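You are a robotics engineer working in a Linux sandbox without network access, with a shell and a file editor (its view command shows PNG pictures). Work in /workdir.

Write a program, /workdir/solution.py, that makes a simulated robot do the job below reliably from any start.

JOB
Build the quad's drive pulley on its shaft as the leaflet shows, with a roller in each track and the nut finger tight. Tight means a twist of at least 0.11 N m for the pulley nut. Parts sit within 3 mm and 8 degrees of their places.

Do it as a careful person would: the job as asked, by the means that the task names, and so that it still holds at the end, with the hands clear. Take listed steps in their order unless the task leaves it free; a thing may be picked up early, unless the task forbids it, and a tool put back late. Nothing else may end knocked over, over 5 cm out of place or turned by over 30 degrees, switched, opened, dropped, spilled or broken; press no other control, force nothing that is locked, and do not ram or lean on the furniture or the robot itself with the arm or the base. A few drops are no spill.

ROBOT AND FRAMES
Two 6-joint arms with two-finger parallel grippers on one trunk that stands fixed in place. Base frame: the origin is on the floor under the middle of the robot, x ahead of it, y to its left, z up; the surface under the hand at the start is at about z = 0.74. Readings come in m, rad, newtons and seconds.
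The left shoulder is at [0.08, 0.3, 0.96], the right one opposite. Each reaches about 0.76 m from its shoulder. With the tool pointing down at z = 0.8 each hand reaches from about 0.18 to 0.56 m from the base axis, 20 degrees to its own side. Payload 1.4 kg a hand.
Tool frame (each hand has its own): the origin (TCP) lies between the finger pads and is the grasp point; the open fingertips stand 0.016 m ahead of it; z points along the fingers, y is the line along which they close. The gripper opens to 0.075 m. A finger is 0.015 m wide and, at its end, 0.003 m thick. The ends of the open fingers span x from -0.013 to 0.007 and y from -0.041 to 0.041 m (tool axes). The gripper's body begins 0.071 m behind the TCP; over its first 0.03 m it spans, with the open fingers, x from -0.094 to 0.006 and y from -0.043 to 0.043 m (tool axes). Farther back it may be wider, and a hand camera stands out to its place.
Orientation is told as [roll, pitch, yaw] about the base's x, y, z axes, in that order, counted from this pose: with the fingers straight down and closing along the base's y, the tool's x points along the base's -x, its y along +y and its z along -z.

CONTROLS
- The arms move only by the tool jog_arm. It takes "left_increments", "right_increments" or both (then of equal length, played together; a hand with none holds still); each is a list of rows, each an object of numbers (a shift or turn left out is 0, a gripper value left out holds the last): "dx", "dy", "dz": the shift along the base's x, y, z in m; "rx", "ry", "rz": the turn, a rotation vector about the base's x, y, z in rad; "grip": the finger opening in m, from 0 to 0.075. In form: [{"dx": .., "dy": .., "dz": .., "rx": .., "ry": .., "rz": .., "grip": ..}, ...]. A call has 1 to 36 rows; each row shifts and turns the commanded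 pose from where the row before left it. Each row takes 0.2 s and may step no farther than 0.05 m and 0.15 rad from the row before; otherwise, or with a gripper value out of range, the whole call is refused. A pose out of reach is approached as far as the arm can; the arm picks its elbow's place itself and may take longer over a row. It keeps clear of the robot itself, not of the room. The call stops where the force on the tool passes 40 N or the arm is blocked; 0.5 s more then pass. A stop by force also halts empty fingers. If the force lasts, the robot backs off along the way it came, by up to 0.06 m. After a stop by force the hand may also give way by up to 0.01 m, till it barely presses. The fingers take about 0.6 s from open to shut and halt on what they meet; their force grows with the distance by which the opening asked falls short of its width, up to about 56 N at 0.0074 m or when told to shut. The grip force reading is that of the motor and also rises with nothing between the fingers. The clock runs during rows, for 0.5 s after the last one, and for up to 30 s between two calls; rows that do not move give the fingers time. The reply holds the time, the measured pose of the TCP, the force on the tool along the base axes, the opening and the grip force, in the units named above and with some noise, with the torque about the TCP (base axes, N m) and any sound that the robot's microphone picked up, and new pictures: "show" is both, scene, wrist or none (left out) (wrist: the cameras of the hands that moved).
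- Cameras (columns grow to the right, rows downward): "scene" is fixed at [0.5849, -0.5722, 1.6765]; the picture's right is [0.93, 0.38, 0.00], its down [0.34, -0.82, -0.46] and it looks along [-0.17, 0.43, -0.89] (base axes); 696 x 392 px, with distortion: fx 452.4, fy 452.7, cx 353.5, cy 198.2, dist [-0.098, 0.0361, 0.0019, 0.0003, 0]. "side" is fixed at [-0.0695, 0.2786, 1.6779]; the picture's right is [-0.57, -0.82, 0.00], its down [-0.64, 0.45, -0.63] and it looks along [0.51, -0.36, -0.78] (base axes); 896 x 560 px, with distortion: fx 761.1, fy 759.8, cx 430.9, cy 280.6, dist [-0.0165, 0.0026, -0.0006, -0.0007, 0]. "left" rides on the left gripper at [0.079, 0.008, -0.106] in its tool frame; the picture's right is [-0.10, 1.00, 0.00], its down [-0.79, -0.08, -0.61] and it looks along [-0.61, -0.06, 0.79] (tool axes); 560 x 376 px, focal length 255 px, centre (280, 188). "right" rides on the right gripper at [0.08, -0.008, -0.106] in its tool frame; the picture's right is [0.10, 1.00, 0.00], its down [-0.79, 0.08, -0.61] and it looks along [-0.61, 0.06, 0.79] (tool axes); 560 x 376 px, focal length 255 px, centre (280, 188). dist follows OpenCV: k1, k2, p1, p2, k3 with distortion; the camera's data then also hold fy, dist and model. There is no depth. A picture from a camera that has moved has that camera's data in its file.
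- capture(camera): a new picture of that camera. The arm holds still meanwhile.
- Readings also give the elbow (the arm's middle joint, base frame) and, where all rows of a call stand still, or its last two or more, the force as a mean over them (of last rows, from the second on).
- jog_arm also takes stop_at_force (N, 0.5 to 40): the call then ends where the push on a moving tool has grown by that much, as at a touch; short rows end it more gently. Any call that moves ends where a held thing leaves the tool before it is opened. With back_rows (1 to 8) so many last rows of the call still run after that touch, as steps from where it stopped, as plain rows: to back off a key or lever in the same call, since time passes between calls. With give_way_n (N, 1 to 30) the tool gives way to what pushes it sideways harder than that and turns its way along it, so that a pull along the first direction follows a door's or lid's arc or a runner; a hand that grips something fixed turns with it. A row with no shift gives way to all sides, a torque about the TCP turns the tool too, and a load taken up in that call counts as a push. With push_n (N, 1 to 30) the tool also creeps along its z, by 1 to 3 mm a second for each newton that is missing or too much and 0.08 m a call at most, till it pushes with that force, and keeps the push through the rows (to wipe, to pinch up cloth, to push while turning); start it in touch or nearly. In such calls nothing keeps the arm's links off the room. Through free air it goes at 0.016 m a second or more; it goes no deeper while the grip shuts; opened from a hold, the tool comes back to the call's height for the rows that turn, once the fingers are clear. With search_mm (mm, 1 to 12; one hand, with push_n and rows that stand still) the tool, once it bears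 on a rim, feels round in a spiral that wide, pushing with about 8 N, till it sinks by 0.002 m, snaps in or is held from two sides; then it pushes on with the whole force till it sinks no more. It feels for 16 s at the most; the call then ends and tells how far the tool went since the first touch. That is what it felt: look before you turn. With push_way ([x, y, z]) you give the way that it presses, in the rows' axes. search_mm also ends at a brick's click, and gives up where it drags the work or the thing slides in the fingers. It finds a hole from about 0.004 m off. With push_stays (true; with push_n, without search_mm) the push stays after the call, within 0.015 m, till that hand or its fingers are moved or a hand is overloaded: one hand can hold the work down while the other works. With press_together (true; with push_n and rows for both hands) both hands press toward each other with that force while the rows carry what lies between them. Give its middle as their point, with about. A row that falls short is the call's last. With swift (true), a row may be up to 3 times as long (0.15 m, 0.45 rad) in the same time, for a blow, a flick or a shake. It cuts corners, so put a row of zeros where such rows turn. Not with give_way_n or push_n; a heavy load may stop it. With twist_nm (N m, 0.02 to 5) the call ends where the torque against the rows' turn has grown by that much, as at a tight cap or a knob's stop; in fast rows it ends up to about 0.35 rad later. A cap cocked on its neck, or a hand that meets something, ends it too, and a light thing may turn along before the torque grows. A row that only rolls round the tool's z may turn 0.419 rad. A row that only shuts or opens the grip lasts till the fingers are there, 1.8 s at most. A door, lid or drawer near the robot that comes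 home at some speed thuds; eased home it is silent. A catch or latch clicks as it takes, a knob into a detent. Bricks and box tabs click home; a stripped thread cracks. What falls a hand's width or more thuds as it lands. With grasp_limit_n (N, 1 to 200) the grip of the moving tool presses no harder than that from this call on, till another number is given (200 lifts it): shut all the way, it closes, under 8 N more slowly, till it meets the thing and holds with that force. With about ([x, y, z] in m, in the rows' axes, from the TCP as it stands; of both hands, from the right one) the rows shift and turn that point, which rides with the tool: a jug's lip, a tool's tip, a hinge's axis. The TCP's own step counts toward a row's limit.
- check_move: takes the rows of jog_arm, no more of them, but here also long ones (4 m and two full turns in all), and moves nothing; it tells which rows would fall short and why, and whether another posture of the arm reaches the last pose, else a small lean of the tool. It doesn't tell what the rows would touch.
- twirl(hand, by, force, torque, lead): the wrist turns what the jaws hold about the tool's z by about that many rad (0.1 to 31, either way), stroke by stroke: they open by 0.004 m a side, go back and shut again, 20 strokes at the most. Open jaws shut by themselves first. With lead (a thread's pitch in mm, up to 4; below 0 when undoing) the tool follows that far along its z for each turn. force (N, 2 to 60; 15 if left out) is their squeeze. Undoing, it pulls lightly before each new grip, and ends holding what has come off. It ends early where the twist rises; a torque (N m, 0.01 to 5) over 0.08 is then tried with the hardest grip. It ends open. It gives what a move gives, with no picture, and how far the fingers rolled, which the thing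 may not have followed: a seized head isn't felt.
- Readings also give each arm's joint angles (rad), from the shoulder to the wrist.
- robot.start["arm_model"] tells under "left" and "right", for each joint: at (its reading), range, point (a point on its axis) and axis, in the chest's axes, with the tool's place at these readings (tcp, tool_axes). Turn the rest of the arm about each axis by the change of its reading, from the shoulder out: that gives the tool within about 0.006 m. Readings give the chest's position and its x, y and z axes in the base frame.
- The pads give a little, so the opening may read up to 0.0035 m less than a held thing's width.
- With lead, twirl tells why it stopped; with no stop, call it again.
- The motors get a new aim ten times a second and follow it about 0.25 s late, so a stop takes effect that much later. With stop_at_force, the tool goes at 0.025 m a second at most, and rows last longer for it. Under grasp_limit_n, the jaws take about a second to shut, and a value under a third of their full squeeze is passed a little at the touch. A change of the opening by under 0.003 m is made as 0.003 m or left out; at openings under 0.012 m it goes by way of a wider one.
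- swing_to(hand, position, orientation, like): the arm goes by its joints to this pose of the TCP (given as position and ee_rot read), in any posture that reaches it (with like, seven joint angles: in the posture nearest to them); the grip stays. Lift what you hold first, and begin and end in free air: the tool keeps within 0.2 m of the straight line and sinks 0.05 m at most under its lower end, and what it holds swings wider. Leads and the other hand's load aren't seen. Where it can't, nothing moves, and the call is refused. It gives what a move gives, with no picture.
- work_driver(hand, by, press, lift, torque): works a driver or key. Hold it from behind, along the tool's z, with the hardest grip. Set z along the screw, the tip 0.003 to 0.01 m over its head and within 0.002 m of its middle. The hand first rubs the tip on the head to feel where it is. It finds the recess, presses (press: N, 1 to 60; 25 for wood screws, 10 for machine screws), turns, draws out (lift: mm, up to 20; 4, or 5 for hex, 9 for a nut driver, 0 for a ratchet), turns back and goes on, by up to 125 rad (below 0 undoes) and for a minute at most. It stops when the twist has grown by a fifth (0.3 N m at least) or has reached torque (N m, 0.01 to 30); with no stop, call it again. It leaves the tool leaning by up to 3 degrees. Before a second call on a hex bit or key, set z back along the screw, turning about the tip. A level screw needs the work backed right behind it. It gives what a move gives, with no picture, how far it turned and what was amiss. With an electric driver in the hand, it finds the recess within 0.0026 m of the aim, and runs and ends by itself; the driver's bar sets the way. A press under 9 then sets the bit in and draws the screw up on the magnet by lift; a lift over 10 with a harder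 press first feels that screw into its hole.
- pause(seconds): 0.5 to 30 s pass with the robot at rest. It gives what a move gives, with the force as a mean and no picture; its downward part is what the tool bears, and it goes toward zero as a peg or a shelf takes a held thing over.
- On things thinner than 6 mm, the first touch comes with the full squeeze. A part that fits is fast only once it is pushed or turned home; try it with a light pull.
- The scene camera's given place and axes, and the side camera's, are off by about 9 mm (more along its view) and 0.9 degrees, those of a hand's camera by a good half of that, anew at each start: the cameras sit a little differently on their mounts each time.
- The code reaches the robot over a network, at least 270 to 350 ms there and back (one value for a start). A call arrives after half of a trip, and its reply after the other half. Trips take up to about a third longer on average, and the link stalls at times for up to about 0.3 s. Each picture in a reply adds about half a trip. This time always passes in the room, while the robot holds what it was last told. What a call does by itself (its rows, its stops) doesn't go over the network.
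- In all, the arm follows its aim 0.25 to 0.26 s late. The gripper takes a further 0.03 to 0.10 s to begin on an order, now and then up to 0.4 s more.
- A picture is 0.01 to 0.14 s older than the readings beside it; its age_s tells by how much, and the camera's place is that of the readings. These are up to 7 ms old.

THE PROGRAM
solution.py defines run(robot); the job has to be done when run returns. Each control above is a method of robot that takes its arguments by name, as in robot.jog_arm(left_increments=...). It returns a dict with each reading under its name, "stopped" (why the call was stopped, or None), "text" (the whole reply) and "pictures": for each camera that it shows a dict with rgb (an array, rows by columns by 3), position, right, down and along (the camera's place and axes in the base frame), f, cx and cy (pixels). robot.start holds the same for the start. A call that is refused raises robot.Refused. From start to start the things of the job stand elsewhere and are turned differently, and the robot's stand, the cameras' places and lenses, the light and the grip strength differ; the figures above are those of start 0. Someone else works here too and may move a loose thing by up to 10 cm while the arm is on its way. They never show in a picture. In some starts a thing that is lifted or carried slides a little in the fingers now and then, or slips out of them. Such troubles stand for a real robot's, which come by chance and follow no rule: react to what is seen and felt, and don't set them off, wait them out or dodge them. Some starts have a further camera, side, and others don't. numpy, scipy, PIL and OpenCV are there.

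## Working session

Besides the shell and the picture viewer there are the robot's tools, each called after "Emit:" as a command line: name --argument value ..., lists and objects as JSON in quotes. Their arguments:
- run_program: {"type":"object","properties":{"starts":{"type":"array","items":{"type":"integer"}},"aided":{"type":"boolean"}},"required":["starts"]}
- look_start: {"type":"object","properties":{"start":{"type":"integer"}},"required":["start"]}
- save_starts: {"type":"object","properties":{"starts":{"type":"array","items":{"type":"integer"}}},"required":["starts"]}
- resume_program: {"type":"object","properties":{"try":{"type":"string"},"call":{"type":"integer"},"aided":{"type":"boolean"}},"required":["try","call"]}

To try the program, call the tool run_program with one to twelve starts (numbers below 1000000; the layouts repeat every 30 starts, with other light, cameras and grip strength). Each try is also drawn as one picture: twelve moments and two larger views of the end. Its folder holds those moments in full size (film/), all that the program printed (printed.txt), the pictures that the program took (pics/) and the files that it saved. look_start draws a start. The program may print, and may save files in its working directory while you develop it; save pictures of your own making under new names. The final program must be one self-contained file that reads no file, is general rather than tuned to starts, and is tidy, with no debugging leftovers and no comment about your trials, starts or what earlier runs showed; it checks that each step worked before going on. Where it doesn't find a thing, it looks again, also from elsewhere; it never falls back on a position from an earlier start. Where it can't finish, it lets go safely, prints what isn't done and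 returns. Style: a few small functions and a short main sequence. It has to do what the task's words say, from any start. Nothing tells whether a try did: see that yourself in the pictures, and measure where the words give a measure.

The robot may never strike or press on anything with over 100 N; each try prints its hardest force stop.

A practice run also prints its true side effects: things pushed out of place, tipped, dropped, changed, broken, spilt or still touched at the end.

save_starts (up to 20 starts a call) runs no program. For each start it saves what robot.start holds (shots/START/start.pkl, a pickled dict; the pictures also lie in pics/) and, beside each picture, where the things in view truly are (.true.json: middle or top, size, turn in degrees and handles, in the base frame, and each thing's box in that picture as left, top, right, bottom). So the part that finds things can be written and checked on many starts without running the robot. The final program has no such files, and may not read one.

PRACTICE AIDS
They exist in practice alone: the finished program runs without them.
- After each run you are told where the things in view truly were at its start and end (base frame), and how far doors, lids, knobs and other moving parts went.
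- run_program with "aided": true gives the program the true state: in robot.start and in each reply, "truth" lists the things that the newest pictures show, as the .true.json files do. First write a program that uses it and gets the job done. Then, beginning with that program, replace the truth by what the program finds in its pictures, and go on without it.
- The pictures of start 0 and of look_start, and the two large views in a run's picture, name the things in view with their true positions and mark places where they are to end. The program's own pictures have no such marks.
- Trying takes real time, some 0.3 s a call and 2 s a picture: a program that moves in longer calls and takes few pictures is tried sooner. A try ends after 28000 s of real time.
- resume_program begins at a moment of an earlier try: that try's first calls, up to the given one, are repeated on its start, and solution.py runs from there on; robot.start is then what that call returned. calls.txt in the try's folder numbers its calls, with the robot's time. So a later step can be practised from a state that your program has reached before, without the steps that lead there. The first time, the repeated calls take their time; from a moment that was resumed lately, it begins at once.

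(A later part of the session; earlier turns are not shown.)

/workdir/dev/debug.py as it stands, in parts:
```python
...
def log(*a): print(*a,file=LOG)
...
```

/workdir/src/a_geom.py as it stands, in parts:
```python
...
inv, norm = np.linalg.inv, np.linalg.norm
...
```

View /workdir/tmp/b.png

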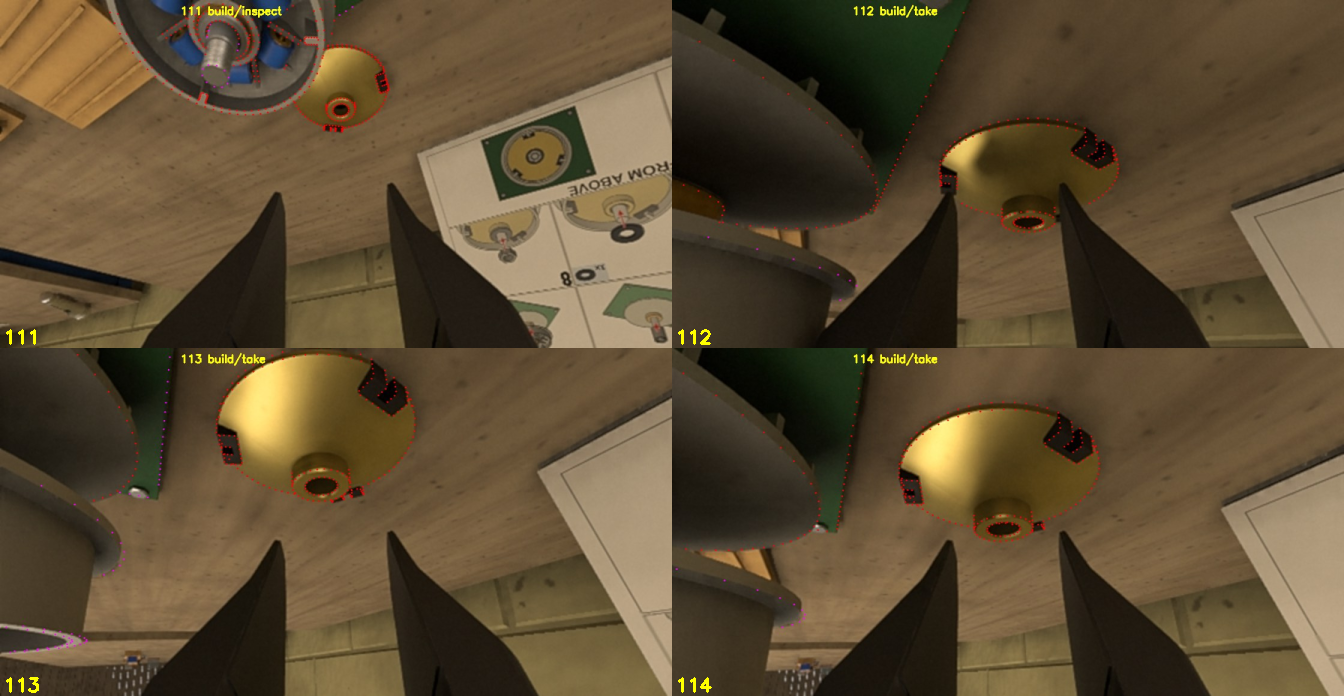

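View /workdir/runs/045_start78/film.png

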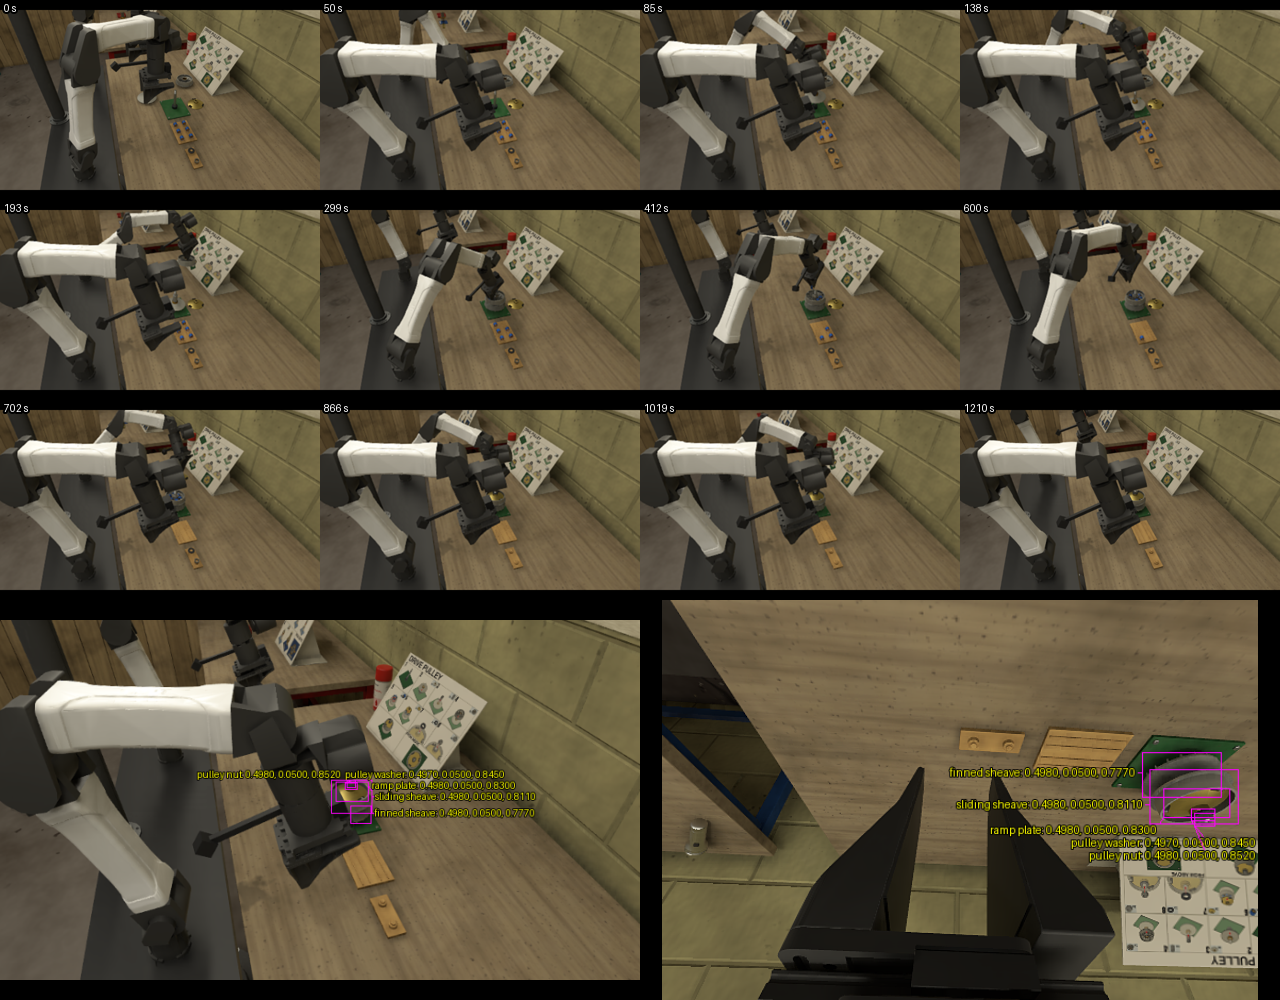

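```bash
cd /workdir; python - <<'E'
import re,glob,numpy as np
rows=[]
for f in sorted(glob.glob('runs/04[1245]_*/log.txt')):
    for l in open(f):
        m=re.match(r'(\d+) \d+s (.) (\S+) d\[(.*?)\](rz-?\d+)? lag\[(.*?)\]',l)
        if m and 'travel' in m[3]:
            d=np.array(m[4].split(),float); g=np.array(m[6].split(),float); rows.append((f[5:16],m[1],m[2],m[3],d,g,'stopped' in l))
print(len(rows))
down=[r for r in rows if r[4][2]<-40 and np.hypot(*r[4][:2])<25]
z=np.array([r[5][2] for r in down]); print(len(down),np.percentile(z,[0,.1,1,10,50,90,99,100]))
for r in sorted(rows,key=lambda r:-np.linalg.norm(r[5][:3]))[:14]: print(r)
print([r for r in rows if r[6]])
E
grep -h "stopped" runs/0[34]*/log.txt | grep -v "twist\|torque" | cut -c1-260 | head -20
```

```text
6306
651 [-34.8  -30.25 -14.4   -0.6    3.5    6.     7.7   18.7 ]
('042_start40', '23', 'l', 'take/travel', array([  2.6,  -1.2, -82.2]), array([-10.1,   3.6, -34.8,   2.1,   3.8,  -0.2]), False)
('042_start52', '164', 'l', 'bring/travel', array([ -3.6,   1.6, 126.9]), array([ -0.3,   0.6, -32.8,   1. ,   2.3,   0. ]), False)
('041_start42', '466', 'l', 'take/travel', array([ -0.3,   3.6, -86.8]), array([-10.9,   4. , -27.8,   0.8,   4.6,  -0. ]), False)
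('041_start41', '475', 'r', 'bring/travel', array([-106. ,   48.3,   25.5]), array([ 8.8,  1.7, 28.1,  3.5, -2.4, -0.7]), False)
('042_start49', '155', 'l', 'bring/travel', array([-16.1,   1.4, 118.7]), array([  5.5,   0.5, -27.5,   0.1,   1.4,  -0. ]), False)
('045_start74', '521', 'r', 'bring/travel', array([ -1. ,   0. , 131.2]), array([ 4.8, -0.1, 27.2,  0. , -3.3,  0.1]), False)
('044_start38', '155', 'r', 'inspect/travel', array([-7.6,  0.3, 51.7]), array([  0.5,  -1.2, -22.9,   0.2,   1.9,  -0.4]), False)
('042_start52', '149', 'l', 'take/travel', array([ -2.9,   2.3, -87.4]), array([ -6.6,   2.5, -20.8,   1.2,   2.7,  -0.1]), False)
('041_start41', '474', 'r', 'bring/travel', array([ -9.2,  -3.5, 122.4]), array([ -0.7,  -1.3, -21.1,  -0.5,   1.6,  -0. ]), False)
('041_start41', '460', 'r', 'take/travel', array([  4.8,   4.5, -77. ]), array([ 8.5,  2.7, 18.7,  1.3, -2.8, -0. ]), False)
('041_start36', '148', 'r', 'bring/travel', array([ -5. ,  -1. , 122.3]), array([  4.2,   0.2, -19.4,  -0.1,   0.7,  -0.1]), False)
('042_start59', '521', 'r', 'take/travel', array([ -1.2,  -1.8, -88.8]), array([ -6.5,   0.3, -18.7,   0.1,   2.4,  -0.2]), False)
('045_start89', '499', 'r', 'take/travel', array([ -2.6,  -1.7, -92.5]), array([ -3.9,  -0.5, -19.3,   0.2,   2.6,  -0.1]), False)
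('045_start74', '509', 'r', 'take/travel', array([ -1.6,  -0.9, -90.3]), array([ 5.4,  0.9, 18.3, -0.1, -1.9,  0. ]), False)
[('042_start40', '35', 'l', 'bring/travel', array([-14.7,   7.3, 123.8]), array([ 0.,  0.,  0., -0.,  0., -0.]), True), ('045_start78', '477', 'l', 'take/travel', array([ -1.7,   4.1, -85.3]), array([ 0.,  0.,  0., -0.,  0., -0.]), True)]
806 1309s l tighten/stroke d[1.7 2.8 0.5]rz-97 lag[-0.1 -2.2 3.1 -1.6 1.9 80.2] Fz1 Tz0.08 g11.2/27 stopped in row 5 (left hand): the held thing left the tool; the commanded pose is now the measured one
899 1456s l tighten/stroke d[4.4 4.2 0.7]rz-99 lag[-1.6 -2.6 4.8 -1.4 1.7 69.8] Fz-1 Tz0.05 g11.6/26 stopped in row 8 (left hand): the held thing left the tool; the commanded pose is now the measured one
936 1511s l tighten/stroke d[4.3 5.2 0.7]rz-98 lag[-2.0 -3.1 4.3 -1.2 1.9 69.6] Fz-1 Tz0.03 g11.6/26 stopped in row 8 (left hand): the held thing left the tool; the commanded pose is now the measured one
962 1550s l tighten/stroke d[3.2 4.1 0.7]rz-99 lag[3.2 -2.8 4.8 -2.3 1.4 76.4] Fz-1 Tz0.05 g9.2/36 stopped in row 7 (left hand): the held thing left the tool; the commanded pose is now the measured one
997 1608s l tighten/stroke d[3.8 6.1 0.7]rz-98 lag[-0.9 -4.8 4.5 -1.8 2.2 81.2] Fz-0 Tz-0.04 g11.6/25 stopped in row 5 (left hand): the held thing left the tool; the commanded pose is now the measured one
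1017 1642s l tighten/stroke d[2.7 2.5 0.7]rz-99 lag[-0.0 -2.5 6.0 -1.8 2.2 77.9] Fz-0 Tz0.00 g0.0/0 stopped in row 6 (left hand): the held thing left the tool; the commanded pose is now the measured one
1024 1654s l tighten/stroke d[3.7 2.5 0.2]rz-78 lag[-4.2 -1.5 3.0 -0.5 1.6 47.1] Fz1 Tz-0.01 g11.2/22 stopped in row 10 (left hand): the held thing left the tool; the commanded pose is now the measured one
1043 1684s l tighten/stroke d[3.9 4.2 0.8]rz-100 lag[-0.0 -2.6 4.3 -2.2 2.5 78.4] Fz-1 Tz-0.01 g11.2/27 stopped in row 6 (left hand): the held thing left the tool; the commanded pose is now the measured one
1069 1731s l tighten/stroke d[4.3 4.4 0.8]rz-99 lag[-2.1 -3.1 2.7 -1.6 2.9 88.5] Fz0 Tz0.03 g11.6/25 stopped in row 3 (left hand): the held thing left the tool; the commanded pose is now the measured one
1076 1746s l tighten/stroke d[3.7 2.6 0.4]rz-89 lag[1.0 -6.8 4.9 -1.5 -0.4 13.2] Fz-0 Tz0.02 g0.0/18 stopped in row 21 (left hand): the held thing left the tool; the commanded pose is now the measured one
1089 1776s l tighten/stroke d[3.9 5.0 0.8]rz-100 lag[0.5 -12.5 5.3 -2.3 -0.7 2.9] Fz2 Tz-0.07 g0.0/36 stopped in row 26 (left hand): the held thing left the tool; the commanded pose is now the measured one
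1121 1824s l tighten/stroke d[3.3 5.3 0.7]rz-98 lag[0.6 -3.9 3.9 -1.8 1.8 77.0] Fz0 Tz0.03 g11.2/26 stopped in row 6 (left hand): the held thing left the tool; the commanded pose is now the measured one
1144 1859s l tighten/stroke d[2.6 4.6 0.7]rz-99 lag[1.7 -2.5 4.4 -1.7 1.6 76.7] Fz0 Tz0.02 g11.2/26 stopped in row 7 (left hand): the held thing left the tool; the commanded pose is now the measured one
1183 1921s l tighten/stroke d[3.6 4.7 0.6]rz-98 lag[-2.1 -12.7 6.1 -2.7 -0.4 -1.1] Fz0 Tz0.04 g0.3/0 stopped in row 26 (left hand): the held thing left the tool; the commanded pose is now the measured one
    angle, stopped = stroke(cell, arm, tilt, azimuth + half - 30 * DEG, azimuth - half)
    angle, stopped = stroke(cell, arm, tilt, azimuth + half - 30 * DEG, azimuth - half)
    angle, stopped = stroke(cell, arm, tilt, azimuth + half - 30 * DEG, azimuth - half)
686 1054s r tuck/lower d[-0.1 -0.0 -5.0] lag[3.4 -0.0 7.6 0.4 -1.2 -0.1] Fz1 Tz0.02 g18.0/53 nut[0.2 -1.8 120.8] 13.2 stopped in row 1 (right hand): the force on the tool passed its limit at 40 N (the readings are from after the stop); the commanded pose is no
    angle, stopped = stroke(cell, arm, tilt, azimuth + half - 30 * DEG, azimuth - half)
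35 59s l bring/travel d[-14.7 7.3 123.8] lag[0.0 0.0 0.0 -0.0 0.0 -0.0] Fz-2 Tz-0.02 g29.1/58 finn[115.1 32.8 135.4] 2.0 stopped in row 6 (left hand): the arm was blocked; the commanded pose is now the measured one
```

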